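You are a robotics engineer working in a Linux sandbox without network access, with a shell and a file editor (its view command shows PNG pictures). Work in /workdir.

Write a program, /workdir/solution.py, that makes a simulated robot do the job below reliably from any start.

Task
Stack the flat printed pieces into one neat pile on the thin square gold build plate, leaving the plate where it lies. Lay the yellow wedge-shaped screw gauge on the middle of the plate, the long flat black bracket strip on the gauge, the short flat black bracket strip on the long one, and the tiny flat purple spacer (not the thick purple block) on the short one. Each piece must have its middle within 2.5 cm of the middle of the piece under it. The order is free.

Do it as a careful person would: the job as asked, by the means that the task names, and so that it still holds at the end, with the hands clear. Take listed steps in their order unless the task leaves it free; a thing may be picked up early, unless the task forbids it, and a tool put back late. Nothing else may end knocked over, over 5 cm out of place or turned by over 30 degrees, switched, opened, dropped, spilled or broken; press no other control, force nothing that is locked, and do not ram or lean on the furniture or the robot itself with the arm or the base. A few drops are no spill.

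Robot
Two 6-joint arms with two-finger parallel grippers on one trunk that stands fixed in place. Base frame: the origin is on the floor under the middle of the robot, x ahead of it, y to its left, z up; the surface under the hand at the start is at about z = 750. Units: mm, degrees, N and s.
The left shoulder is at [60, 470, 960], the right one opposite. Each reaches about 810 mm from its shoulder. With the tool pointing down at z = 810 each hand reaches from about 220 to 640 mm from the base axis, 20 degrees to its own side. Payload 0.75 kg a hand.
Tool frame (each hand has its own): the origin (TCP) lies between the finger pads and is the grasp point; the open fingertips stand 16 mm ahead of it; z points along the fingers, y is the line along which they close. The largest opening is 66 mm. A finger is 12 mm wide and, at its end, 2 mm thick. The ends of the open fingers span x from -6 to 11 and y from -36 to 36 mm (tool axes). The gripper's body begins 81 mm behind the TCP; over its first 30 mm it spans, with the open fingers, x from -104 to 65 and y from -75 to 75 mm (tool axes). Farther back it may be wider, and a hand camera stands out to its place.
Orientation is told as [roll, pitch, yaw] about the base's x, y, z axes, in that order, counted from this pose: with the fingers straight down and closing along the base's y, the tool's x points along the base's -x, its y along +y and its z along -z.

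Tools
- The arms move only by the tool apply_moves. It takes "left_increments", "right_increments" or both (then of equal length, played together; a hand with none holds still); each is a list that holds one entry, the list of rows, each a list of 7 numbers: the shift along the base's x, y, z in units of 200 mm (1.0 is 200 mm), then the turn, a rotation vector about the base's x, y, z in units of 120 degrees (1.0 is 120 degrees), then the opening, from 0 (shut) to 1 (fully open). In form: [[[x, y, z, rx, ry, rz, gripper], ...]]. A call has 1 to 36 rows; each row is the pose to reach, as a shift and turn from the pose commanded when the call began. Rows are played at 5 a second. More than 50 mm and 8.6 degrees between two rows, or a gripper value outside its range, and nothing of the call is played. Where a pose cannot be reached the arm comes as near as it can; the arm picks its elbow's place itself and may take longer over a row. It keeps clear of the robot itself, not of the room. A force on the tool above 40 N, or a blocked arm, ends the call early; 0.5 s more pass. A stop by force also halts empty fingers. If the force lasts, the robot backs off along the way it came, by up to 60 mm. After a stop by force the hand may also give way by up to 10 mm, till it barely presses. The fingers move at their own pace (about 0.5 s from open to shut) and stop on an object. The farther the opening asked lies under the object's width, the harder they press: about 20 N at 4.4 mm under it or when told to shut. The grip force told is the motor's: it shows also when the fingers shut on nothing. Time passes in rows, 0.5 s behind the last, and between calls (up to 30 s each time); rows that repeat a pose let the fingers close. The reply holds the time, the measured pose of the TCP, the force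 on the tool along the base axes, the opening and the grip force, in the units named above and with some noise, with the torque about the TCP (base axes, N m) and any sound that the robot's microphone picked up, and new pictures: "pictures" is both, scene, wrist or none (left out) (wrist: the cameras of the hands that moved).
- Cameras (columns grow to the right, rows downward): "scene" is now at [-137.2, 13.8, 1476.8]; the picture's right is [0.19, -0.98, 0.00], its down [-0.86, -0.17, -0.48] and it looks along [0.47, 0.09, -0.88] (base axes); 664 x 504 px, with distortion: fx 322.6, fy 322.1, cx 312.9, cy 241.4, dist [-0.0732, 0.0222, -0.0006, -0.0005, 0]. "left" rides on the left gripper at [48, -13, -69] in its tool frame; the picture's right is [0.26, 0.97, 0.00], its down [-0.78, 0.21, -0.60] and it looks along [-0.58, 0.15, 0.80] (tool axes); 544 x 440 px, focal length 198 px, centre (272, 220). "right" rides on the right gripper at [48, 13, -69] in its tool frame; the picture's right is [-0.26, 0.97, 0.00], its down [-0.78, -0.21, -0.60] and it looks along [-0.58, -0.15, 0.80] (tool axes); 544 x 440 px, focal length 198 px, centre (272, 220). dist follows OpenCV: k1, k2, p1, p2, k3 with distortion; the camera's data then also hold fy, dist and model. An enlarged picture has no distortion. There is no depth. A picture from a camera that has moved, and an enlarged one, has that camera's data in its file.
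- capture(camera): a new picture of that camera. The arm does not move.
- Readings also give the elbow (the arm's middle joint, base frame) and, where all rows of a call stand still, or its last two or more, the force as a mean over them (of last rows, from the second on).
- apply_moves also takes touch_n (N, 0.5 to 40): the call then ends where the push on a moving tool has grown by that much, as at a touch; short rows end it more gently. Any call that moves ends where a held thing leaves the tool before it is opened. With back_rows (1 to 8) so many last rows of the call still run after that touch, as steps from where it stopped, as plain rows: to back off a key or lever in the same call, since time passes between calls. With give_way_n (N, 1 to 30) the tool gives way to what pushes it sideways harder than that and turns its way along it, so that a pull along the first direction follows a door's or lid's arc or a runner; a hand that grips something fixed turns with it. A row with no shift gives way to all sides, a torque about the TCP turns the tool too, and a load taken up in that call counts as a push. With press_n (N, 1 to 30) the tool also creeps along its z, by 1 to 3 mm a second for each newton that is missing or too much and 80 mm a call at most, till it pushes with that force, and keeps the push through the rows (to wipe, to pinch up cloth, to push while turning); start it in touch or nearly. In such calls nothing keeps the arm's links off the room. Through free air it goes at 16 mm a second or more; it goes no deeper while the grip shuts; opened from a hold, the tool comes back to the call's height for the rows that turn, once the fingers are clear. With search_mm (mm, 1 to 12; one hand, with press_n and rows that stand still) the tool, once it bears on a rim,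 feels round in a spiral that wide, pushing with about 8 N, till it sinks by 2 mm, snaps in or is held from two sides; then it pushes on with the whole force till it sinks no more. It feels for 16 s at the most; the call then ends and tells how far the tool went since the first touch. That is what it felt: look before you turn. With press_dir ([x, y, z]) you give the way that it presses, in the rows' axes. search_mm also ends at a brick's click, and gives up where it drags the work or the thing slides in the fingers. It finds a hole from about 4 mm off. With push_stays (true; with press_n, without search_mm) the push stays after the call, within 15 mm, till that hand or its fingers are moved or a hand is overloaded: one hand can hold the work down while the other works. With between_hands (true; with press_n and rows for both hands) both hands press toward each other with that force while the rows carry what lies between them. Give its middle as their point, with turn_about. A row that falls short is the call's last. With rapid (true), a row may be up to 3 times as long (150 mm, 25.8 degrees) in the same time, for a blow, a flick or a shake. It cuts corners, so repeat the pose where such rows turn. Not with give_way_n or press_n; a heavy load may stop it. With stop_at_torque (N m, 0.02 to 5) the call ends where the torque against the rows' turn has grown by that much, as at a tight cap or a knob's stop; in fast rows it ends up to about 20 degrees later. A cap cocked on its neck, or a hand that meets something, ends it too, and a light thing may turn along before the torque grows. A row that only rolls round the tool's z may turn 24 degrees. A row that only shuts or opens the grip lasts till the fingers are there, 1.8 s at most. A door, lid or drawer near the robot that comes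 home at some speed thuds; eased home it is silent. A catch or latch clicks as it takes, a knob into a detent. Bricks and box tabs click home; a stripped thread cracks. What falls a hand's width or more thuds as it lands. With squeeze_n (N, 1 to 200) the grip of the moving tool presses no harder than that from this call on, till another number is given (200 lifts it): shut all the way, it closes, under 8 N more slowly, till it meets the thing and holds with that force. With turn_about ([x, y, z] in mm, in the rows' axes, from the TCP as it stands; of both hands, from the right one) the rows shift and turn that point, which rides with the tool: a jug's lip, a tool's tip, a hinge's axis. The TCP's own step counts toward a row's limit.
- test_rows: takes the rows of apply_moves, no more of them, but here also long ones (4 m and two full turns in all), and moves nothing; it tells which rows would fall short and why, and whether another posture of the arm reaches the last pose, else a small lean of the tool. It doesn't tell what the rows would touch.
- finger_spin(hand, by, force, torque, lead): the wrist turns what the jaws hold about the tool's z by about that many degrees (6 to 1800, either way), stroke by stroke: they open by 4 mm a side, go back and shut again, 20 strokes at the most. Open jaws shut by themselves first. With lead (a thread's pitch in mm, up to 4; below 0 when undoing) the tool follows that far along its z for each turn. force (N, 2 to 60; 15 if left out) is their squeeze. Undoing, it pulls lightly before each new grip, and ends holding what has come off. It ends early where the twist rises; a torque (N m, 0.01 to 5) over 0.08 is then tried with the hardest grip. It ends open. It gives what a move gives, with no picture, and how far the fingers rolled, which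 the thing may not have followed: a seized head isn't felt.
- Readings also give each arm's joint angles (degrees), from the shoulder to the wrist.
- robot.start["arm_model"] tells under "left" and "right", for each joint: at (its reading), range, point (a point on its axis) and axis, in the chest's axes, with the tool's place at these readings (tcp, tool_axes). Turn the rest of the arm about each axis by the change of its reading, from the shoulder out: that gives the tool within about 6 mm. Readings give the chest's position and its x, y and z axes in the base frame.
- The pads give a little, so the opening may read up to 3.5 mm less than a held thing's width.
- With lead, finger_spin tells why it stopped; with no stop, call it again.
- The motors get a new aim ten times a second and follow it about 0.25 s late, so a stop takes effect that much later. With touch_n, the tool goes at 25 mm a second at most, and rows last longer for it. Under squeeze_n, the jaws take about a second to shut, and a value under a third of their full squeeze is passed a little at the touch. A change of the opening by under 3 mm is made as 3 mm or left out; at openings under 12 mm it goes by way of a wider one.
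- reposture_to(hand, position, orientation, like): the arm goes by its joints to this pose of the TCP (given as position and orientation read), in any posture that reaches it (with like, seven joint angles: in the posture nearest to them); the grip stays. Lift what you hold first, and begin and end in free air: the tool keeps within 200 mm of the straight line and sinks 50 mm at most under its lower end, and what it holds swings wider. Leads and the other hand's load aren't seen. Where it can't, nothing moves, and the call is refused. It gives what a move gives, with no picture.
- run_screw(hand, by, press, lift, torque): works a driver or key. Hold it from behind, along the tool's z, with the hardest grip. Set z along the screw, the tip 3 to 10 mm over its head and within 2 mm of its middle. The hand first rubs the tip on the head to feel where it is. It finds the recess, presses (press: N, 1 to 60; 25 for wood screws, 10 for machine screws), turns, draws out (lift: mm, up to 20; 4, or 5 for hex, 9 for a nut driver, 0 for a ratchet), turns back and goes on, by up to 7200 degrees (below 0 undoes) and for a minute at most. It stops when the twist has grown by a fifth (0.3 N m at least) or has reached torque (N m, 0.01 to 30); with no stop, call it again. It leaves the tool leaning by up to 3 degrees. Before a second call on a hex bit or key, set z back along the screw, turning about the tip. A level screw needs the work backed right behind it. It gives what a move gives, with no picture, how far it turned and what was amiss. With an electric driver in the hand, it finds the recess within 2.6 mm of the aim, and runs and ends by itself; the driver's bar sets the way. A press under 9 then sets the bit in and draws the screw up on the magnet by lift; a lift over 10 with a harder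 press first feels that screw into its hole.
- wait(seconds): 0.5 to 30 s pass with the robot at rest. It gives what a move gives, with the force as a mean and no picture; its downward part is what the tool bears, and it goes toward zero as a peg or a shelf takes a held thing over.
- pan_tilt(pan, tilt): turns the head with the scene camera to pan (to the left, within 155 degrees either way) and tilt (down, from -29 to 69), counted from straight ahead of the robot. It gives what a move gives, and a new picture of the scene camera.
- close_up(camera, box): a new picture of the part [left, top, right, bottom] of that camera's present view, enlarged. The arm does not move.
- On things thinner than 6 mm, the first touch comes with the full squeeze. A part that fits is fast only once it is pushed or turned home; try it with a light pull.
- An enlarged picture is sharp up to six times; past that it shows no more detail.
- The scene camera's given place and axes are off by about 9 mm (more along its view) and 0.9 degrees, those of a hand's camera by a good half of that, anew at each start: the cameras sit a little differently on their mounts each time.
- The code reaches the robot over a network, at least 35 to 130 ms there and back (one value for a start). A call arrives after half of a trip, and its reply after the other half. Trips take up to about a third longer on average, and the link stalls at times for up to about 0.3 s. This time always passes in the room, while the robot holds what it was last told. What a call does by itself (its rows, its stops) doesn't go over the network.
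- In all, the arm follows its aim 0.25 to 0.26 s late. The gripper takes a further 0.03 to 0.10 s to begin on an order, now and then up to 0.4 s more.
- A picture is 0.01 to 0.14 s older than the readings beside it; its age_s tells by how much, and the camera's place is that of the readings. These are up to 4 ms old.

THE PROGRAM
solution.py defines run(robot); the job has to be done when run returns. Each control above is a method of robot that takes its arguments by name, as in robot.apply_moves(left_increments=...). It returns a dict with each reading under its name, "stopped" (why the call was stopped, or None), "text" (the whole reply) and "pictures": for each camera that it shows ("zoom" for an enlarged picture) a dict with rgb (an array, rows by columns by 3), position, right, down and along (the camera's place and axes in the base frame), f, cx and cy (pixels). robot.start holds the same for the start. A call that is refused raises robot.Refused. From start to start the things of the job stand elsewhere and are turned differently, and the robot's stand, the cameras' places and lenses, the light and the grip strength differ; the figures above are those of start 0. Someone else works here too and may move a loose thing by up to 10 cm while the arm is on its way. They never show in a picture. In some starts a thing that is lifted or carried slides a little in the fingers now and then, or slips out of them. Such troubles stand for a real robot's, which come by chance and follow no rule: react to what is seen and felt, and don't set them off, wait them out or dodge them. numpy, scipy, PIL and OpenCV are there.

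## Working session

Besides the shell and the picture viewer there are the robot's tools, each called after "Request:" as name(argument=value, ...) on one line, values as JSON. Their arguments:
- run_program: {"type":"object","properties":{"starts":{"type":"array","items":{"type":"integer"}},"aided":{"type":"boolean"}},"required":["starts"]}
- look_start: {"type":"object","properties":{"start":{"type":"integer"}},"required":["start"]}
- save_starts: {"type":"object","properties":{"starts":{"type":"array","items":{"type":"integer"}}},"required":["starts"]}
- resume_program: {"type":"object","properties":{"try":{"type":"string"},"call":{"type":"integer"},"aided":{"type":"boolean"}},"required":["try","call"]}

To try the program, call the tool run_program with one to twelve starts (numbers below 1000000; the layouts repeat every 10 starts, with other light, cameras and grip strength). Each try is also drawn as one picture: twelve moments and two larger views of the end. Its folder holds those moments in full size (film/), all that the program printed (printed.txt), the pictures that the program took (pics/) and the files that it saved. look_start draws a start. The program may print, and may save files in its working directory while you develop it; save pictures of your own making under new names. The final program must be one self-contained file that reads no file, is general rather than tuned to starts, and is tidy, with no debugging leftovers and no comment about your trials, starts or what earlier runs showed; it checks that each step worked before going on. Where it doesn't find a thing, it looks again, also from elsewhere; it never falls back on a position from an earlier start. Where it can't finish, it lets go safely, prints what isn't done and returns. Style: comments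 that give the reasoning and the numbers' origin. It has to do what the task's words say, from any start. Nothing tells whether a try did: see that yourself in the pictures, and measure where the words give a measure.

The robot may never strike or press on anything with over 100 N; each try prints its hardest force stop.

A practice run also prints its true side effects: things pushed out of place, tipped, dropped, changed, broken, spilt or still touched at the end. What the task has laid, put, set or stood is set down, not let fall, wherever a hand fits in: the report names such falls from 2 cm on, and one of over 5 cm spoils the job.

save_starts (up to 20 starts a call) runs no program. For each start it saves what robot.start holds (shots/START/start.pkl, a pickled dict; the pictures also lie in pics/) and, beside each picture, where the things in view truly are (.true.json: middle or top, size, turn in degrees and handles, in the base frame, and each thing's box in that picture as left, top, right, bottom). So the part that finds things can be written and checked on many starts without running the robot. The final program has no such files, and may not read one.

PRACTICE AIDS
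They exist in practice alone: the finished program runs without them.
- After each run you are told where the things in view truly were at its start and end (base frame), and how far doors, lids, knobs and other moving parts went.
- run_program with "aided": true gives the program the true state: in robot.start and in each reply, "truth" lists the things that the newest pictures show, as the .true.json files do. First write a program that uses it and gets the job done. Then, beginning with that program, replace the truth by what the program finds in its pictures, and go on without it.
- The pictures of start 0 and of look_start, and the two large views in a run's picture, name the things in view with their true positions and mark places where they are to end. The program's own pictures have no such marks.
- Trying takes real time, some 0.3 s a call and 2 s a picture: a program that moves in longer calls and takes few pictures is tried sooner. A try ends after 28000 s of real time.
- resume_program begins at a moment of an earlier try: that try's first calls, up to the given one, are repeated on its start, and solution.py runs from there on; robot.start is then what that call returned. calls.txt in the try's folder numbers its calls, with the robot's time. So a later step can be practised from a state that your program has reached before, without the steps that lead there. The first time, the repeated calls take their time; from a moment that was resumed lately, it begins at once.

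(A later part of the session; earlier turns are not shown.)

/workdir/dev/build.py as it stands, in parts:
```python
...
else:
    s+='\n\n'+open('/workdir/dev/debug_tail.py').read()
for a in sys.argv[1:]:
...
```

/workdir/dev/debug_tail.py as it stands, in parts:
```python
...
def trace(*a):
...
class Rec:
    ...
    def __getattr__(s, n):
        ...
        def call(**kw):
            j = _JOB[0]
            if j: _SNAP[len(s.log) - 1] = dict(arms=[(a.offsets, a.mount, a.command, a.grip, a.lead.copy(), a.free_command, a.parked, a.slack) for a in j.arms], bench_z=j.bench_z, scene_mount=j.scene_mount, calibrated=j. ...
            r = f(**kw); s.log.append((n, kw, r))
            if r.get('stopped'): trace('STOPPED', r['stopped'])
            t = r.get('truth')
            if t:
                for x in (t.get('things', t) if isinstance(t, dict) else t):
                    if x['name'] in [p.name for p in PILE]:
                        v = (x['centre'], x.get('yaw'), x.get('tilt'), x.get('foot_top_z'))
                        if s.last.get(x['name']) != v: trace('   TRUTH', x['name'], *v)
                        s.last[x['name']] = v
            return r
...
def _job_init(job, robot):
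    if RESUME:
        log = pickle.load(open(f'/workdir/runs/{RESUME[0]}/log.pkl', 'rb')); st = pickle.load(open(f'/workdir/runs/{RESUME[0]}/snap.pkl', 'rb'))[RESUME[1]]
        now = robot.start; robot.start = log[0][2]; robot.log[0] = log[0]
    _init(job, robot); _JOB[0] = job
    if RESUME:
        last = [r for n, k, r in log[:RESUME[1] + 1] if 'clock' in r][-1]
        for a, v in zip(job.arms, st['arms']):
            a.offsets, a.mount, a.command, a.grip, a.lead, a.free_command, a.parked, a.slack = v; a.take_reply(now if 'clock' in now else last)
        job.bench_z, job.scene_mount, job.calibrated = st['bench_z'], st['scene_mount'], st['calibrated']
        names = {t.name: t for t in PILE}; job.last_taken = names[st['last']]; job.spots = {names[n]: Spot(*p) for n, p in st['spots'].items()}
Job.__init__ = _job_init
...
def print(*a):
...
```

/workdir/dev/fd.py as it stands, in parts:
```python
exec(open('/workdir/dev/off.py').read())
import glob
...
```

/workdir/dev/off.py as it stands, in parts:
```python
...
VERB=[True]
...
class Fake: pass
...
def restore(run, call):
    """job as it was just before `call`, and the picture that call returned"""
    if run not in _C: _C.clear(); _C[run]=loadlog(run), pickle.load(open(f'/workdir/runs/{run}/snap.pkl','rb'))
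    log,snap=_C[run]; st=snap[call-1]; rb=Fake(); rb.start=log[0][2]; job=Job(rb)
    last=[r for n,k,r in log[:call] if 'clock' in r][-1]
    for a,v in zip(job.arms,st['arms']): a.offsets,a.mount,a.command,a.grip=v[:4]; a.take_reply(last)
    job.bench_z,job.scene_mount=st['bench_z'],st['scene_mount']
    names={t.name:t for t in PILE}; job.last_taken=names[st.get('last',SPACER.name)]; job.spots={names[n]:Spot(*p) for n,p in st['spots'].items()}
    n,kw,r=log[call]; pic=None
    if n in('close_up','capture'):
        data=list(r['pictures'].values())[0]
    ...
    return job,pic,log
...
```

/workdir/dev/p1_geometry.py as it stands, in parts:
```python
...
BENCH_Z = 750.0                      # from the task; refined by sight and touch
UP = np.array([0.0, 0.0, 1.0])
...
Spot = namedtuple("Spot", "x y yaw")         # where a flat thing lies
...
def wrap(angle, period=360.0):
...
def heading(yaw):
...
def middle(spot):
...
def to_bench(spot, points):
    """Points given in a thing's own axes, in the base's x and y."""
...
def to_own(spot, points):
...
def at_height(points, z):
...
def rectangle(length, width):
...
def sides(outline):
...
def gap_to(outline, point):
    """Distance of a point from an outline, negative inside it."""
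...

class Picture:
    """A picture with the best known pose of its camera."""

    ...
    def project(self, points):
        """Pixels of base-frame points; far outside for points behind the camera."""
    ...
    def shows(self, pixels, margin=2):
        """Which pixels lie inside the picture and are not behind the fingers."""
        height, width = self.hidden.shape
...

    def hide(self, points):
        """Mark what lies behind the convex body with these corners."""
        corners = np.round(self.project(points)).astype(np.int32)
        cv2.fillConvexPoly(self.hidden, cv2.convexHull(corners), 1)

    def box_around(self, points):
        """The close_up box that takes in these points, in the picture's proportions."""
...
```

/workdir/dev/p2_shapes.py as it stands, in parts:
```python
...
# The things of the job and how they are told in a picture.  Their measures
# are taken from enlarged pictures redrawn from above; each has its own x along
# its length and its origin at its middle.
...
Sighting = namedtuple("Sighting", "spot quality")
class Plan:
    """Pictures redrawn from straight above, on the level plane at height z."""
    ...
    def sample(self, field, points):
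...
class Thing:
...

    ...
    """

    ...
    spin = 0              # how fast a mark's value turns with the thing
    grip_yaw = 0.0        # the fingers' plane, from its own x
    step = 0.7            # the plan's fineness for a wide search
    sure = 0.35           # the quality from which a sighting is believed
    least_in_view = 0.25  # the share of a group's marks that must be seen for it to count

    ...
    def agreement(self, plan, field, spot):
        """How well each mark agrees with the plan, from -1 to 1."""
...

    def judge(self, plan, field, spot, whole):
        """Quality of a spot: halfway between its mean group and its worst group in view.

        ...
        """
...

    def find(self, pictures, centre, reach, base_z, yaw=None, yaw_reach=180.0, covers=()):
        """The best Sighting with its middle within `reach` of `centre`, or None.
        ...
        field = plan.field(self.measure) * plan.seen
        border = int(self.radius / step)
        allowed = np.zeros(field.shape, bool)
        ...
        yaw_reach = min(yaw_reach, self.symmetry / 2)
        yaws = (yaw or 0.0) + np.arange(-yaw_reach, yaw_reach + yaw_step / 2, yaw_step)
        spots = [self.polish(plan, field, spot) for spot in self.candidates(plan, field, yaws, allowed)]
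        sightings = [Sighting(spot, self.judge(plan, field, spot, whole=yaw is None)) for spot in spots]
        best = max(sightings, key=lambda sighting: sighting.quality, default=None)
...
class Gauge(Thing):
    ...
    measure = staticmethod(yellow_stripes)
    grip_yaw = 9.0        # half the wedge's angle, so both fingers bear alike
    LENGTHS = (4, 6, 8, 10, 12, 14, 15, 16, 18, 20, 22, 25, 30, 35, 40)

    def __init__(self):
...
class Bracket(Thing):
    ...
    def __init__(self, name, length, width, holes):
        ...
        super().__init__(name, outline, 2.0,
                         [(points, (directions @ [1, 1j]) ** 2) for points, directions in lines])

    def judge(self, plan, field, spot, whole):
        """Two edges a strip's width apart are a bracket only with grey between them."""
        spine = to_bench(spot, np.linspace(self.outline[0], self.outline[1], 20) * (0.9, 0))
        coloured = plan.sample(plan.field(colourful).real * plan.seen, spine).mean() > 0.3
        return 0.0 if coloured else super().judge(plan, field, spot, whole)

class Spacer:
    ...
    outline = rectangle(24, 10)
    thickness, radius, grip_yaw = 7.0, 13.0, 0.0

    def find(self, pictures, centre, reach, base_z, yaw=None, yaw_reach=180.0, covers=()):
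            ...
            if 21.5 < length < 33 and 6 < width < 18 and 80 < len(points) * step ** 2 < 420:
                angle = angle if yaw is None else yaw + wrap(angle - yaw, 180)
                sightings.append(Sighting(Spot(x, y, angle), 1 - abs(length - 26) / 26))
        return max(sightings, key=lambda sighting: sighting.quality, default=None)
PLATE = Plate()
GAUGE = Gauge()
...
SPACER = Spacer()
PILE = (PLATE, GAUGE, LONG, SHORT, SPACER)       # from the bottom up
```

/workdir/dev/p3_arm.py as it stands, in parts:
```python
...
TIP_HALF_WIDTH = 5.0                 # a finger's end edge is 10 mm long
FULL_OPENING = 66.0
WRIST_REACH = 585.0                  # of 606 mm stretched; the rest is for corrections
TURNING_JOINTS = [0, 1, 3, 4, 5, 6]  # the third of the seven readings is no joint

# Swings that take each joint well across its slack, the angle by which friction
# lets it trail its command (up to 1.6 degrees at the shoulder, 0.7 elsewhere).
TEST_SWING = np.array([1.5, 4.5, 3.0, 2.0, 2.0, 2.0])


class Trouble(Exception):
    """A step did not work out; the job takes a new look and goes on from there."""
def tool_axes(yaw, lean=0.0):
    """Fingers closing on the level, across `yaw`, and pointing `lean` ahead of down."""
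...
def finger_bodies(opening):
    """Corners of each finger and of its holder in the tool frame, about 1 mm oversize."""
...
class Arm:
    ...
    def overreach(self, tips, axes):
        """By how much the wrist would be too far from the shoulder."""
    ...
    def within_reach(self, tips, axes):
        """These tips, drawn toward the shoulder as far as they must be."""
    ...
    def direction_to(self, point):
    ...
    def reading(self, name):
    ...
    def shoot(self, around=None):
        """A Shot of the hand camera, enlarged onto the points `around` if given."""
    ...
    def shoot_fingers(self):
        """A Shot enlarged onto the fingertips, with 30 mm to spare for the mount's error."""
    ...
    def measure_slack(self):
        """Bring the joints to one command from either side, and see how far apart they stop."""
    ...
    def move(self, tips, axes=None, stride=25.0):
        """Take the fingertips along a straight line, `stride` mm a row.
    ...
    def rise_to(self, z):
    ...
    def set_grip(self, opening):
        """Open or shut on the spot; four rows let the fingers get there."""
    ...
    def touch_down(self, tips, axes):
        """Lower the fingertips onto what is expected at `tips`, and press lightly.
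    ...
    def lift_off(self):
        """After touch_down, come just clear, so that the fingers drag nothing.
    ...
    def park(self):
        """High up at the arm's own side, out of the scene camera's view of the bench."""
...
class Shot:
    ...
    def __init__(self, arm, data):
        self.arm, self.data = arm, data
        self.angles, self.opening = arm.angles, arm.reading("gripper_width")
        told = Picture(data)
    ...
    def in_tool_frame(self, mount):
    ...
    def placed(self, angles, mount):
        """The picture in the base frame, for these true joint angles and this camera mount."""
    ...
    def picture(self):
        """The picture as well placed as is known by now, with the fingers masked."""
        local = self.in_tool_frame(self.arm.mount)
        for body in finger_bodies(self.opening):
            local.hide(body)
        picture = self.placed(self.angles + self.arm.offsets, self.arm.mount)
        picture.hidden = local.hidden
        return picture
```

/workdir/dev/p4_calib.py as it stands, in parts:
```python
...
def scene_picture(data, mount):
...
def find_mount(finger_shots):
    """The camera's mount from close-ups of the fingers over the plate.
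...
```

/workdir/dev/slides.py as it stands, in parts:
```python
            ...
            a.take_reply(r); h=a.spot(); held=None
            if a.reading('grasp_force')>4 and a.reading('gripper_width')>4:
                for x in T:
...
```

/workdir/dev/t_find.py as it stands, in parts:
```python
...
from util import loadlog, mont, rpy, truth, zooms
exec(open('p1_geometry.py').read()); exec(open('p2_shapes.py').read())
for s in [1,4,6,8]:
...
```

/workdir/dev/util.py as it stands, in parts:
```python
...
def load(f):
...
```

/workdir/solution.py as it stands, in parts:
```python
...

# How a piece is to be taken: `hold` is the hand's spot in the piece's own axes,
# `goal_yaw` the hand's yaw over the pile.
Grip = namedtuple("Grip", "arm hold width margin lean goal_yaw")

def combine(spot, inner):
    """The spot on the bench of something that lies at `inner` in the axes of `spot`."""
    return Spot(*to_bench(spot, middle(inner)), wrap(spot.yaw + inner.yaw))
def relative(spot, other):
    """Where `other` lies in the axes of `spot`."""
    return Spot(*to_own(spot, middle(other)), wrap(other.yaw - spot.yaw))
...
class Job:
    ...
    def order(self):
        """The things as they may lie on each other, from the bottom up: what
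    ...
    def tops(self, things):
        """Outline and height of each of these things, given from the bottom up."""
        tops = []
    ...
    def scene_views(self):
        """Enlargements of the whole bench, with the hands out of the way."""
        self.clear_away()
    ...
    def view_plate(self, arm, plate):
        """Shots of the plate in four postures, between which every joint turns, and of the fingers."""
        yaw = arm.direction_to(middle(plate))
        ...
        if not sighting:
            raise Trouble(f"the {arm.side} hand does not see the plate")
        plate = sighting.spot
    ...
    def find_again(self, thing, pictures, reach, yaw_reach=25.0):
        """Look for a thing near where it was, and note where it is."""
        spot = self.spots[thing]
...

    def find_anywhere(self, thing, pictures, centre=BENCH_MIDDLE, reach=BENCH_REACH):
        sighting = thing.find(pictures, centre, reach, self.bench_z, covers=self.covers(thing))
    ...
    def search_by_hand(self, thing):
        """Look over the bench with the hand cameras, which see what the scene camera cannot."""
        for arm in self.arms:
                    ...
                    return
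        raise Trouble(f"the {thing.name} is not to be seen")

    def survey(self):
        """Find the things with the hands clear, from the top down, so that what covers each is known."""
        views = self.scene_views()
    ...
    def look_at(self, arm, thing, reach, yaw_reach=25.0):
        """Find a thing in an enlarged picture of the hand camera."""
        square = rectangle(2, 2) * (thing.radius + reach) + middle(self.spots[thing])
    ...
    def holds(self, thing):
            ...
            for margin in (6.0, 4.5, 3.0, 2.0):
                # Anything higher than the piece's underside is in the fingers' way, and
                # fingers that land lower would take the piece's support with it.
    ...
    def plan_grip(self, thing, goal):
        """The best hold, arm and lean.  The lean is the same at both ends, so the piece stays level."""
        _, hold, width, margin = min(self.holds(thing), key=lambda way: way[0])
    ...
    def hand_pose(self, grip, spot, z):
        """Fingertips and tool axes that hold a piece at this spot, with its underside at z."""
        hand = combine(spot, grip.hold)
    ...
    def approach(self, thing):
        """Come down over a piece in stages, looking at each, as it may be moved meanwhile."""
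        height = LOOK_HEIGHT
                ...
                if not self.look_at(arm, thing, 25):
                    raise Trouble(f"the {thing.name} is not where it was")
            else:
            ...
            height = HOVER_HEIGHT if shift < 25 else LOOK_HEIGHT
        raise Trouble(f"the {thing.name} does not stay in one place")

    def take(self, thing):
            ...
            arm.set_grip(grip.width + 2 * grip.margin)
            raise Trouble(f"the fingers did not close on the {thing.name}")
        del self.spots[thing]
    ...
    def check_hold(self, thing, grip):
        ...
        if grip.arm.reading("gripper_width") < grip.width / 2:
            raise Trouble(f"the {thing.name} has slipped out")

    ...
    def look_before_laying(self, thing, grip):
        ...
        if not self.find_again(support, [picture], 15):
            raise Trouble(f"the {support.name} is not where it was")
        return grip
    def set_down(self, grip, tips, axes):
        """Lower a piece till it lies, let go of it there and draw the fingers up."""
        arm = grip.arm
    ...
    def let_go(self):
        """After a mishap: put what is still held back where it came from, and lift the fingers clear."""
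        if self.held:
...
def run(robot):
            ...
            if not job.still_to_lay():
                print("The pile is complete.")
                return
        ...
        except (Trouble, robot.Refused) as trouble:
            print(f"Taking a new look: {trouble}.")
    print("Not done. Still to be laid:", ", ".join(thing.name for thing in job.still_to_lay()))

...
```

```bash
cd /workdir/dev; python3 - <<'E'
s=open('p1_geometry.py').read()
s=s.replace('''class Picture:''','''def overlap(outline, other):
    hulls = [cv2.convexHull(points.astype(np.float32)) for points in (outline, other)]
    return cv2.intersectConvexConvex(*hulls)[0] > 0


class Picture:''')
s=s.replace('''    def hide(self, points):
        """Mark what lies behind the convex body with these corners."""
        corners = np.round(self.project(points)).astype(np.int32)
        cv2.fillConvexPoly(self.hidden, cv2.convexHull(corners), 1)
''','''    def without(self, bodies):
        """This picture less what lies behind some convex bodies, each given by its corners."""
        picture = Picture(self.data, self.place, self.axes)
        picture.hidden |= self.hidden
        for corners in bodies:
            pixels = np.round(self.project(corners)).astype(np.int32)
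            cv2.fillConvexPoly(picture.hidden, cv2.convexHull(pixels), 1)
        return picture
''')
s=s.replace("and are not behind the fingers.","and are not hidden.")
open('p1_geometry.py','w').write(s)

s=open('p3_arm.py').read()
s=s.replace('''        local = self.in_tool_frame(self.arm.mount)
        for body in finger_bodies(self.opening):
            local.hide(body)
        picture = self.placed(self.angles + self.arm.offsets, self.arm.mount)
        picture.hidden = local.hidden
''','''        picture = self.placed(self.angles + self.arm.offsets, self.arm.mount)
        picture.hidden = self.in_tool_frame(self.arm.mount).without(finger_bodies(self.opening)).hidden
''')
s=s.replace('''WRIST_REACH = 585.0                  # of 606 mm stretched; the rest is for corrections
TURNING_JOINTS = [0, 1, 3, 4, 5, 6]  # the third of the seven readings is no joint
''','''TURNING_JOINTS = [0, 1, 3, 4, 5, 6]  # the third of the seven readings is no joint

# Of 606 mm from shoulder to wrist.  With the elbow any straighter, its friction
# alone reads as nearly the 40 N at which the arm is stopped.
WRIST_REACH = 575.0
''')
open('p3_arm.py','w').write(s)

s=open('p2_shapes.py').read()
old=s[s.index("    def judge(self, plan, field, spot, whole):\n        \"\"\"Quality"):s.index("        border = int(self.radius / step)")]
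new='''    def judge(self, plan, field, spot, needed):
        """Quality of a spot: halfway between its mean group and its worst group in view."""
        in_view = plan.sample(plan.seen.astype(np.float32), to_bench(spot, self.points))
        counted = np.bincount(self.groups, in_view) > self.least_in_view * np.bincount(self.groups)
        if counted.mean() < needed:
            return 0.0
        sums = np.bincount(self.groups, self.agreement(plan, field, spot))
        means = sums[counted] / np.bincount(self.groups, in_view)[counted]
        return (means.mean() + means.min()) / 2

    def find(self, pictures, centre, reach, base_z, yaw=0.0, yaw_reach=180.0, needed=1.0):
        """The best Sighting with its middle within `reach` of `centre`, or None.

        `base_z` is the height of what the thing lies on, `needed` the share of
        its groups of marks that must be in view.
        """
        step = self.step if np.max(reach) > 60 else self.step / 2
        plan = Plan(pictures, centre, np.add(reach, self.radius), base_z + self.thickness, step)
        field = plan.field(self.measure)
'''
s=s.replace(old,new)
s=s.replace("yaws = (yaw or 0.0) + np","yaws = yaw + np").replace("spot, whole=yaw is None))","spot, needed))")
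s=s.replace("def judge(self, plan, field, spot, whole):","def judge(self, plan, field, spot, needed):").replace("super().judge(plan, field, spot, whole)","super().judge(plan, field, spot, needed)")
s=s.replace("plan.field(colourful).real * plan.seen","plan.field(colourful).real")
s=s.replace("def find(self, pictures, centre, reach, base_z, yaw=None, yaw_reach=180.0, covers=()):","def find(self, pictures, centre, reach, base_z, yaw=0.0, yaw_reach=180.0, needed=1.0):")
s=s.replace('''                angle = angle if yaw is None else yaw + wrap(angle - yaw, 180)
                sightings.append(Sighting(Spot(x, y, angle), 1 - abs(length - 26) / 26))''','''                spot = Spot(x, y, yaw + wrap(angle - yaw, 180))
                sightings.append(Sighting(spot, 1 - abs(length - 26) / 26))''')
s=s.replace('''    grip_yaw = 9.0        # half the wedge's angle, so both fingers bear alike
''','''    grip_yaw = 9.0        # half the wedge's angle, so both fingers bear alike
    grip_shifts = (0, 8, -8, -16)        # well short of where it flares out
''')
s=s.replace('''    grip_yaw = 0.0        # the fingers' plane, from its own x
''','''    grip_yaw = 0.0        # the fingers' plane, from its own x
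    grip_shifts = (0,)    # where along that plane it may be held
''')
s=s.replace('''                         [(points, (directions @ [1, 1j]) ** 2) for points, directions in lines])
''','''                         [(points, (directions @ [1, 1j]) ** 2) for points, directions in lines])
        self.grip_shifts = [shift for shift in range(-24, 25, 8) if abs(shift) < length / 4]
''')
s=s.replace("thickness, radius, grip_yaw = 7.0, 13.0, 0.0","thickness, radius, grip_yaw, grip_shifts = 7.0, 13.0, 0.0, (0,)")
open('p2_shapes.py','w').write(s)
E
cat > p5_job.py <<'E'
# ---------------------------------------------------------------------------
# The job.
# ---------------------------------------------------------------------------

# Heights of the fingertips over what they are going for.
LOOK_HEIGHT = 75.0       # the hand camera takes in all that is within 10 cm
HOVER_HEIGHT = 22.0      # over a complete pile (15 mm), with room for the arm's sag
CARRY_HEIGHT = 28.0      # over the bench; low, so that what slips does not fall far

# The part of the bench within the arms' reach, and six enlargements that cover it.
BENCH_MIDDLE, BENCH_REACH = np.array([400.0, 0.0]), np.array([220.0, 440.0])
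TILES = list(itertools.product((290, 480), (280, 0, -280)))
TILE = rectangle(230, 310)

LEANS = range(0, 31, 3)  # leaning the fingers ahead gains about 4 mm of reach a degree
ROUNDS = 20              # each mishap takes one

# How a piece is to be taken: `hold` is the hand's spot in the piece's own axes,
# `width` the piece's there, `margin` how far beside it each finger comes down,
# and `goal_yaw` the hand's yaw where it sets the piece down.
Grip = namedtuple("Grip", "arm hold width margin lean goal_yaw")


def combine(spot, inner):
    """The spot on the bench of something that lies at `inner` in the axes of `spot`."""
    return Spot(*to_bench(spot, middle(inner)), wrap(spot.yaw + inner.yaw))


def relative(spot, other):
    """Where `other` lies in the axes of `spot`."""
    return Spot(*to_own(spot, middle(other)), wrap(other.yaw - spot.yaw))


def distance(spot, other):
    return np.linalg.norm(middle(spot) - middle(other))


def support_of(thing):
    return PILE[PILE.index(thing) - 1]


def body_of(thing, spot, base_z):
    """The corners of a piece, a millimetre oversize."""
    outline = to_bench(spot, thing.outline + np.sign(thing.outline))
    return np.concatenate([at_height(outline, z) for z in (base_z, base_z + thing.thickness)])


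def least_lean(arm, hands, z):
    """The least lean with which an arm reaches all these spots, or infinity."""
    return next((lean for lean in LEANS if all(
        arm.overreach(at_height(middle(hand), z), tool_axes(hand.yaw, lean)) < 0 for hand in hands)), np.inf)


class Job:
    def __init__(self, robot):
        self.robot = robot
        self.arms = [Arm(robot, "left"), Arm(robot, "right")]
        self.bench_z = BENCH_Z
        self.scene_mount = np.zeros(6)
        self.calibrated = False
        self.spots = {}          # where things were last seen
        self.homes = {}          # where they were first seen
        self.order = list(PILE)  # as they may lie on each other: what was carried last is on top
        self.held = None         # the grip and its first pose, from shutting till letting go

    # -- what lies where

    def outline(self, thing):
        return to_bench(self.spots[thing], thing.outline)

    def tops(self, things):
        """Outline and height of each of these things, given from the bottom up."""
        tops = []
        for thing in filter(self.spots.get, things):
            z = self.height_at(middle(self.spots[thing]), tops)
            tops.append((self.outline(thing), z + thing.thickness))
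        return tops

    def height_at(self, point, tops):
        return max([self.bench_z] + [z for outline, z in tops if gap_to(outline, point) < 0])

    def base_z(self, thing, spot=None):
        """The height of what a thing lies on, or would lie on at another spot."""
        below = self.order[:self.order.index(thing)]
        return self.height_at(middle(spot or self.spots[thing]), self.tops(below))

    def above(self, thing):
        """The known pieces that would be on top if they overlapped this thing."""
        return list(filter(self.spots.get, self.order[self.order.index(thing) + 1:]))

    def uncovered(self, thing, pictures):
        """The pictures less all that may be hidden of this thing by other pieces."""
        bodies = [body_of(other, self.spots[other], self.base_z(other)) for other in self.above(thing)]
        return [picture.without(bodies) for picture in pictures]

    def is_laid(self, thing):
        """Whether a piece lies along its support, safe from tipping and well within the task's 25 mm.

        The gauge's middle is open to 10 mm of doubt, which leaves 15.  A piece is
        held to less while nothing lies on it, so that it is not in doubt later.
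        """
        support = support_of(thing)
        if thing not in self.spots or support not in self.spots or thing not in self.above(support):
            return False
        covered = any(overlap(self.outline(thing), self.outline(other)) for other in self.above(thing))
        off_middle, askew, inside = (15, 35, 0) if covered else (10, 20, 2.5)
        place = relative(self.spots[support], self.spots[thing])
        return (np.linalg.norm(middle(place)) < off_middle and gap_to(support.outline, middle(place)) < -inside
                and (support is PLATE or abs(wrap(place.yaw - support.grip_yaw, 180)) < askew))

    def still_to_lay(self):
        return list(itertools.dropwhile(self.is_laid, PILE[1:]))

    def in_the_way(self, thing):
        """The loose pieces that lie on this one, where it is to go, or on one of those; from the top down."""
        goal, found = to_bench(self.goal(thing), thing.outline), []
        for other in filter(self.spots.get, sorted(self.still_to_lay(), key=self.order.index)):
            areas = [self.outline(lower) for lower in found]
            if other is not thing:
                areas += [goal, self.outline(thing)] if other in self.above(thing) else [goal]
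            if any(overlap(self.outline(other), area) for area in areas):
                found.append(other)
        return found[::-1]

    # -- looking

    def clear_away(self, but=None):
        for arm in self.arms:
            if arm is not but:
                arm.park()

    def scene_views(self):
        """Enlargements of the whole bench, with the hands out of the way."""
        self.clear_away()
        whole = scene_picture(self.robot.pan_tilt(pan=0, tilt=56)["pictures"]["scene"], self.scene_mount)
        boxes = [whole.box_around(at_height(TILE + tile, self.bench_z)) for tile in TILES]
        return [self.robot.close_up(camera="scene", box=box)["pictures"]["zoom"] for box in boxes]

    def view_plate(self, arm, plate):
        """Shots of the plate in four postures, between which every joint turns, and of the fingers."""
        yaw = arm.direction_to(middle(plate))

        def go(back, height, twist=0):
            axes = tool_axes(yaw + twist * arm.outward)
            tips = at_height(middle(plate) - back * heading(yaw), BENCH_Z + height)
            arm.move(arm.within_reach(tips, axes), axes)

        arm.set_grip(40)
        go(0, 165)
        plate_shots = [arm.shoot()]
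        # The scene camera's guess may be 4 cm out; the fingers must come over the plate.
        sighting = PLATE.find([plate_shots[0].picture()], middle(plate), 150, BENCH_Z)
        if not sighting:
            raise Trouble(f"the {arm.side} hand does not see the plate")
        plate = sighting.spot
        arm.measure_slack()
        go(35, 55)
        plate_shots.append(arm.shoot())
        finger_shots = [arm.shoot_fingers()]
        arm.set_grip(20)
        finger_shots.append(arm.shoot_fingers())
        arm.set_grip(FULL_OPENING)
        arm.mount = find_mount(finger_shots)
        for posture in ((0, 110, -50), (170, 130, 90)):
            go(*posture)
            plate_shots.append(arm.shoot())
        arm.park()
        return plate, plate_shots, finger_shots

    def calibrate(self, scene_views):
        pictures = [Picture(data) for data in scene_views]
        sighting = PLATE.find(pictures, BENCH_MIDDLE, BENCH_REACH, BENCH_Z)
        plate = sighting.spot if sighting else Spot(*BENCH_MIDDLE, 0)
        plate_shots, finger_shots = {}, {}
        for arm in self.arms:
            plate, plate_shots[arm], finger_shots[arm] = self.view_plate(arm, plate)
        plate, self.bench_z, self.scene_mount = calibrate(self.arms, plate_shots, finger_shots,
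                                                          scene_views, plate)
        self.spots = {PLATE: plate}
        self.calibrated = True

    def find_again(self, thing, pictures, reach, yaw_reach=25.0, needed=0.6):
        """Look for a thing near where it was, and note where it is."""
        spot = self.spots[thing]
        sighting = thing.find(self.uncovered(thing, pictures), middle(spot), reach, self.base_z(thing),
                              spot.yaw, yaw_reach, needed)
        trace('again', thing.name, reach, np.round(spot, 1), round(self.base_z(thing), 1), '->', sighting and (np.round(sighting.spot, 1), round(sighting.quality, 2)))
        if sighting:
            self.spots[thing] = sighting.spot
        return bool(sighting)

    def find_anywhere(self, thing, pictures, centre=BENCH_MIDDLE, reach=BENCH_REACH):
        """Every part must be in view: the end of the long bracket would pass for half a short one."""
        sighting = thing.find(self.uncovered(thing, pictures), centre, reach, self.bench_z)
        trace('anywhere', thing.name, sighting and (np.round(sighting.spot, 1), round(sighting.quality, 2)))
        if sighting:
            self.spots[thing] = sighting.spot
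            self.homes.setdefault(thing, sighting.spot)
        return bool(sighting)

    def search_by_hand(self, thing):
        """Look over the bench with the hand cameras, which see what the scene camera cannot."""
        for arm in self.arms:
            self.clear_away(but=arm)
            arm.grip = FULL_OPENING
            for x, y in ((280, 370), (450, 370), (450, 220), (280, 220), (280, 70), (450, 70)):
                point, axes = np.array([x, y * arm.outward]), tool_axes(0)
                arm.move(arm.within_reach(at_height(point + (40, 0), self.bench_z + 140), axes), axes)
                pictures = [arm.shoot(at_height(point + rectangle(280, 280), self.bench_z)).picture()]
                if self.find_anywhere(thing, pictures, point, 100):
                    self.find_again(thing, pictures, 15)
                    return self.clear_away()
        raise Trouble(f"the {thing.name} is not to be seen")

    def survey(self):
        """Find the things with the hands clear, from the top down, so that what covers each is known."""
        views = self.scene_views()
        if not self.calibrated:
            self.calibrate(views)
        pictures = [scene_picture(data, self.scene_mount) for data in views]
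        unmoved, newly_found = [], []
        for thing in reversed(self.order):
            before = self.spots.get(thing)
            if before and self.find_again(thing, pictures, 12):
                if distance(before, self.spots[thing]) < 5:
                    unmoved.append(thing)
            elif self.find_anywhere(thing, pictures):
                newly_found.append(thing)
            elif before and any(gap_to(self.outline(thing), middle(self.spots[other])) < 0 for other in unmoved):
                # Too little of it shows, but it has not left from under a piece that has not moved.
                unmoved.append(thing)
            else:
                self.spots.pop(thing, None)
        # Only now is it known at what height each of these lies.
        for thing in reversed(newly_found):
            self.find_again(thing, pictures, 12)
        if PLATE not in self.spots:
            self.search_by_hand(PLATE)
        while self.still_to_lay() and self.still_to_lay()[0] not in self.spots:
            self.search_by_hand(self.still_to_lay()[0])

    def look_at(self, arm, thing, reach):
        """Find a thing in an enlarged picture of the hand camera."""
        square = rectangle(2, 2) * (thing.radius + reach) + middle(self.spots[thing])
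        return self.find_again(thing, [arm.shoot(at_height(square, self.base_z(thing))).picture()], reach)

    # -- planning

    def goal(self, thing):
        """Each piece is laid along the one under it.  The gauge sets that line: square
        to the plate, unless both arms reach the middle better at another angle."""
        support = support_of(thing)
        x, y, yaw = self.spots[support]
        if support is not PLATE:
            return Spot(x, y, yaw + support.grip_yaw)

        def cost(angle):
            line = Spot(x, y, wrap(yaw + angle, 180))
            return (max(least_lean(arm, [line], self.bench_z) for arm in self.arms)
                    + abs(wrap(angle, 90)) / 15 + abs(line.yaw) / 100)

        return Spot(x, y, wrap(yaw + min(range(0, 180, 10), key=cost), 180) - thing.grip_yaw)

    def holds(self, thing):
        """The ways to pinch a piece, each as cost, hold, width and margin.

        It is held across, near its middle; lengthwise only if its sides are blocked.
        """
        spot, base_z = self.spots[thing], self.base_z(thing)
        tops = self.tops([other for other in self.order if other is not thing])
        for cost, shift, twist in [(abs(shift) / 8, shift, 0) for shift in thing.grip_shifts] + [(10, 0, 90)]:
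            line = Spot(*(shift * heading(thing.grip_yaw)), thing.grip_yaw + twist)
            chord = [y for y in np.arange(-60, 60, 0.25) if gap_to(thing.outline, to_bench(line, (0, y))) < 0]
            width, hold = chord[-1] - chord[0], combine(line, Spot(0, (chord[0] + chord[-1]) / 2, 0))

            def highest(gaps):
                points = [(x, side * (width / 2 + gap)) for x in (-7, 0, 7) for side in (1, -1) for gap in gaps]
                return max(self.height_at(point, tops) for point in to_bench(combine(spot, hold), points))

            def drawback(margin):
                # Anything higher than the piece's underside is in the fingers' way, and
                # fingers that land lower would take the piece's support with it.
                misfit = max(0, highest(np.arange(0.5, margin + 4)) - base_z) + max(0, base_z - highest([margin + 1]))
                return 2 * (6 - margin) + 30 * misfit / thing.thickness

            margin = min((6.0, 4.5, 3.0, 2.0), key=drawback)
            if width + 2 * margin <= FULL_OPENING:
                yield cost + drawback(margin), hold, width, margin

    def plan_grip(self, thing, goal):
        """The best hold, arm and lean.  The lean is the same at both ends, so the piece stays level."""
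        options = []
        for (cost, hold, width, margin), arm, flip, goal_flip in itertools.product(
                self.holds(thing), self.arms, (0, 180), (0, 180)):
            hold = Spot(hold.x, hold.y, hold.yaw + flip)
            ends = [combine(self.spots[thing], hold), combine(combine(goal, Spot(0, 0, goal_flip)), hold)]
            twists = [wrap(end.yaw - arm.direction_to(middle(end))) for end in ends]
            lean = least_lean(arm, ends, self.bench_z)
            # The last joint turns 175 degrees either way from the arm's own line.
            if np.isfinite(lean) and np.abs(twists).max() < 160:
                cost += (lean + np.abs(twists).sum() / 40 + abs(twists[0] - twists[1]) / 40
                         + abs(wrap(ends[0].yaw - arm.spot().yaw)) / 200 - arm.outward * ends[0].y / 50)
                # Fingers that lean toward the wedge's wide end ride up over its sides.
                if thing is GAUGE and abs(wrap(hold.yaw)) < 90:
                    cost += 4 * max(0, lean - 3)
                options.append((cost, Grip(arm, hold, width, margin, lean, ends[1].yaw)))
        if not options:
            raise Trouble(f"neither arm reaches both the {thing.name} and its place")
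        return min(options, key=lambda option: option[0])[1]

    # -- handling

    def hand_pose(self, grip, spot, z):
        """Fingertips and tool axes that hold a piece at this spot, with its underside at z."""
        hand = combine(spot, grip.hold)
        # A leaning finger's end edge touches with its rear corner.
        lift = TIP_HALF_WIDTH * np.sin(np.radians(grip.lean))
        return at_height(middle(hand), z + lift), tool_axes(hand.yaw, grip.lean)

    def as_brought(self, grip, goal):
        """A piece's goal, turned end for end if that is how the hand brings it."""
        return min((goal, combine(goal, Spot(0, 0, 180))),
                   key=lambda spot: abs(wrap(spot.yaw + grip.hold.yaw - grip.goal_yaw)))

    def approach(self, thing, goal):
        """Come down over a piece in stages, looking at each, as it may be moved meanwhile."""
        height = LOOK_HEIGHT
        for _ in range(8):
            grip = self.plan_grip(thing, goal)
            arm, before = grip.arm, self.spots[thing]
            trace('grip', thing.name, arm.side, np.round(grip.hold, 1), np.round(grip[2:], 1))
            self.clear_away(but=arm)
            tips, axes = self.hand_pose(grip, before, self.base_z(thing) + height)
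            arm.rise_to(tips[2])
            arm.grip = FULL_OPENING if height == LOOK_HEIGHT else grip.width + 2 * grip.margin
            if height == LOOK_HEIGHT:
                arm.move(arm.within_reach(tips, axes), axes)
                if not self.look_at(arm, thing, 25):
                    raise Trouble(f"the {thing.name} is not where it was")
            else:
                arm.move(tips, axes, stride=15)
                if not self.look_at(arm, thing, 12):
                    height = LOOK_HEIGHT
                    continue
            shift, twist = distance(before, self.spots[thing]), abs(wrap(before.yaw - self.spots[thing].yaw))
            if height == HOVER_HEIGHT and shift < 4 and twist < 8:
                return grip
            height = HOVER_HEIGHT if shift < 25 else LOOK_HEIGHT
        raise Trouble(f"the {thing.name} does not stay in one place")

    def take(self, thing, goal):
        grip = self.approach(thing, goal)
        arm, base_z = grip.arm, self.base_z(thing)
        pose = self.hand_pose(grip, self.spots[thing], base_z)
        arm.touch_down(*pose)
        self.held = grip, pose
        arm.set_grip(0)
        trace('shut', arm.reading('gripper_width'), arm.reading('grasp_force'), np.round(arm.pose()[0] - pose[0], 1))
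        arm.lift_off()
        # The pads give by up to 3.5 mm.
        if not -4.5 < arm.reading("gripper_width") - grip.width < 3.5:
            self.open_and_rise(grip)
            raise Trouble(f"the fingers did not close on the {thing.name}")
        del self.spots[thing]
        self.order.sort(key=lambda other: other is thing)
        arm.move(at_height(pose[0][:2], max(self.bench_z + CARRY_HEIGHT, base_z + 15)), stride=8)
        self.check_hold(thing, grip)
        return grip

    def is_holding(self, grip):
        return grip.width / 2 < grip.arm.reading("gripper_width")

    def check_hold(self, thing, grip):
        trace('hold', grip.arm.reading('gripper_width'), np.round(grip.arm.pose()[0], 1))
        if not self.is_holding(grip):
            raise Trouble(f"the {thing.name} has slipped out")

    def look_before_laying(self, thing, grip):
        """Hold the piece beside the pile and make sure that this is still in its place."""
        arm, support = grip.arm, support_of(thing)
        tips, axes = self.hand_pose(grip, self.as_brought(grip, self.goal(thing)), self.bench_z + CARRY_HEIGHT)
        side = axes[:, 1] * np.sign(axes[:, 1] @ (arm.shoulder - tips))
        arm.move(arm.within_reach(tips + 32 * side - 10 * axes[:, 0] * (1, 1, 0), axes), axes)
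        self.check_hold(thing, grip)
        square = rectangle(2, 2) * (support.radius + 10) + middle(self.spots[support])
        carried = body_of(thing, combine(arm.spot(), relative(grip.hold, Spot(0, 0, 0))), arm.pose()[0][2] - 1)
        picture = arm.shoot(at_height(square, self.bench_z)).picture().without([carried])
        # From so low down a finger hides half of the pile, but that will do to confirm it.
        if not self.find_again(support, [picture], 8, yaw_reach=6, needed=0.3):
            raise Trouble(f"the {support.name} is not where it was")

    def open_and_rise(self, grip):
        arm = grip.arm
        arm.set_grip(max(grip.width, arm.reading("gripper_width")) + 12)
        self.held = None
        trace('opened', np.round(arm.pose()[0], 1))
        arm.move(arm.pose()[0] + 15 * UP, stride=5)

    def set_down(self, grip, tips, axes):
        """Lower a piece till it lies, let go of it there and draw the fingers up."""
        arm = grip.arm
        arm.move(at_height(tips[:2], max(arm.pose()[0][2], tips[2] + 14)), axes)
        arm.touch_down(tips, axes)
        arm.lift_off()
        trace('eased', np.round(arm.pose()[0] - tips, 1), arm.reading('gripper_width'))
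        self.open_and_rise(grip)

    def put(self, thing, grip, goal):
        """Set a carried piece down at its goal and see where it has come to lie."""
        arm, goal = grip.arm, self.as_brought(grip, goal)
        tips, axes = self.hand_pose(grip, goal, self.base_z(thing, goal))
        self.set_down(grip, tips, axes)
        self.spots[thing] = goal
        arm.grip = FULL_OPENING
        arm.move(arm.within_reach(tips + 45 * UP, axes), axes)
        if not self.look_at(arm, thing, 15):
            raise Trouble(f"the {thing.name} is not seen where it was set down")

    def lay(self, thing):
        """Add a piece to the pile, after putting back whatever a mishap has left in its way."""
        for other in self.in_the_way(thing):
            self.put(other, self.take(other, self.homes[other]), self.homes[other])
        grip = self.take(thing, self.goal(thing))
        self.look_before_laying(thing, grip)
        self.put(thing, grip, self.goal(thing))
        if not self.is_laid(thing):
            raise Trouble(f"the {thing.name} does not lie in the middle of the {support_of(thing).name}")

    def let_go(self):
        """After a mishap: put what is still held back where it came from, and lift the fingers clear."""
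        if self.held and self.is_holding(self.held[0]):
            self.set_down(self.held[0], *self.held[1])
        self.held = None
        for arm in self.arms:
            arm.rise_to(self.bench_z + LOOK_HEIGHT)


def run(robot):
    job = Job(robot)
    # The last round only lets go and looks.
    for rounds_left in range(ROUNDS, -1, -1):
        try:
            job.let_go()
            job.survey()
            if not job.still_to_lay():
                print("The pile is complete.")
                return
            if rounds_left:
                for thing in itertools.takewhile(job.spots.get, job.still_to_lay()):
                    job.lay(thing)
        except (Trouble, robot.Refused) as trouble:
            print(f"Taking a new look: {trouble}.")
    print("Not done. Still to be laid:", ", ".join(thing.name for thing in job.still_to_lay()))
E
python3 - <<'E'
s=open('/workdir/dev/debug_tail.py').read()
s=s.replace("last=j.last_taken.name,","order=[t.name for t in j.order], homes={t.name: tuple(p) for t, p in j.homes.items()},")
s=s.replace("job.last_taken = names[st['last']];","job.order = [names[n] for n in st['order']]; job.homes = {names[n]: Spot(*p) for n, p in st['homes'].items()};")
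open('/workdir/dev/debug_tail.py','w').write(s)
s=open('/workdir/dev/off.py').read()
s=s.replace("job.last_taken=names[st.get('last',SPACER.name)];","job.order=[names[n] for n in st.get('order',names)];")
open('/workdir/dev/off.py','w').write(s)
E
cat > t.py <<'E'
exec(open('off.py').read())
import json,glob
VERB[0]=False
for s in range(10):
    rb=Fake(); rb.start=pickle.load(open(f'/workdir/shots/{s}/start.pkl','rb')); job=Job(rb)
    T={}
    for f in glob.glob(f'/workdir/shots/{s}/pics/*.true.json'):
        t=json.load(open(f)); 
        for x in (t.get('things',t) if isinstance(t,dict) else t): T[x['name']]=x
    for th in PILE: job.spots[th]=Spot(*T[th.name]['centre'][:2],T[th.name]['yaw'])
    job.spots[GAUGE]=combine(job.spots[GAUGE],Spot(0,-7.5,0))
    out=[]; t0=time.time()
    for th in PILE[1:]:
        assert not job.in_the_way(th)
        g=job.plan_grip(th,job.goal(th)); goal=job.as_brought(g,job.goal(th))
        out.append(f"{th.name[:5]} {g.arm.side[0]} h{np.round(g.hold).astype(int).tolist()} m{g.margin} L{g.lean} y{g.goal_yaw:.0f}")
        job.spots[th]=goal; job.order.sort(key=lambda o:o is th); assert job.is_laid(th)
    print(s,*out,sep=' | '); assert not job.still_to_lay()
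print(time.time()-t0)
E
python3 t.py
```

```text
0 | screw l h[1, -4, 9] m6.0 L0 y-32 | long  r h[0, 0, 0] m6.0 L0 y-32 | short l h[0, 0, 0] m6.0 L0 y-32 | purpl r h[0, 0, 0] m6.0 L0 y-32
1 | screw l h[-15, -7, 9] m6.0 L3 y-82 | long  r h[16, 0, 0] m6.0 L0 y98 | short l h[0, 0, 0] m6.0 L6 y-82 | purpl r h[0, 0, 180] m6.0 L0 y98
2 | screw l h[-15, -7, 9] m6.0 L0 y-83 | long  r h[-8, 0, 0] m6.0 L0 y97 | short l h[0, 0, 0] m6.0 L3 y-83 | purpl r h[0, 0, 180] m6.0 L0 y97
3 | screw l h[1, -4, 9] m6.0 L0 y-14 | long  r h[0, 0, 0] m6.0 L0 y-14 | short l h[0, 0, 0] m6.0 L0 y-14 | purpl r h[0, 0, 180] m6.0 L0 y-14
4 | screw l h[1, -4, 9] m6.0 L0 y-20 | long  r h[0, 0, 0] m6.0 L0 y-20 | short l h[0, 0, 0] m6.0 L0 y-20 | purpl r h[0, 0, 0] m6.0 L0 y-20
5 | screw l h[1, -4, 9] m6.0 L0 y3 | long  r h[0, 0, 0] m6.0 L0 y3 | short l h[0, 0, 0] m6.0 L0 y3 | purpl r h[0, 0, 0] m6.0 L0 y3
6 | screw l h[-15, -7, 9] m6.0 L0 y-6 | long  r h[0, 0, 0] m6.0 L0 y-6 | short l h[-8, 0, 0] m6.0 L0 y-6 | purpl r h[0, 0, 180] m6.0 L0 y-6
7 | screw l h[1, -4, 9] m6.0 L0 y-20 | long  r h[0, 0, 0] m6.0 L0 y-20 | short l h[0, 0, 0] m6.0 L0 y-20 | purpl r h[0, 0, 180] m6.0 L0 y-20
8 | screw l h[9, -3, 189] m6.0 L21 y-17 | long  r h[-24, 0, 0] m6.0 L12 y-17 | short l h[-8, 0, 0] m6.0 L21 y-17 | purpl r h[0, 0, 270] m6.0 L9 y73
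9 | screw l h[1, -4, 9] m6.0 L0 y-2 | long  r h[-16, 0, 0] m6.0 L0 y-2 | short l h[0, 0, 0] m6.0 L0 y-2 | purpl r h[0, 0, 0] m6.0 L3 y-2
0.1596212387084961
```

```bash
cd /workdir/dev; python3 build.py ROUNDS=6
```

```text
1474 lines
```

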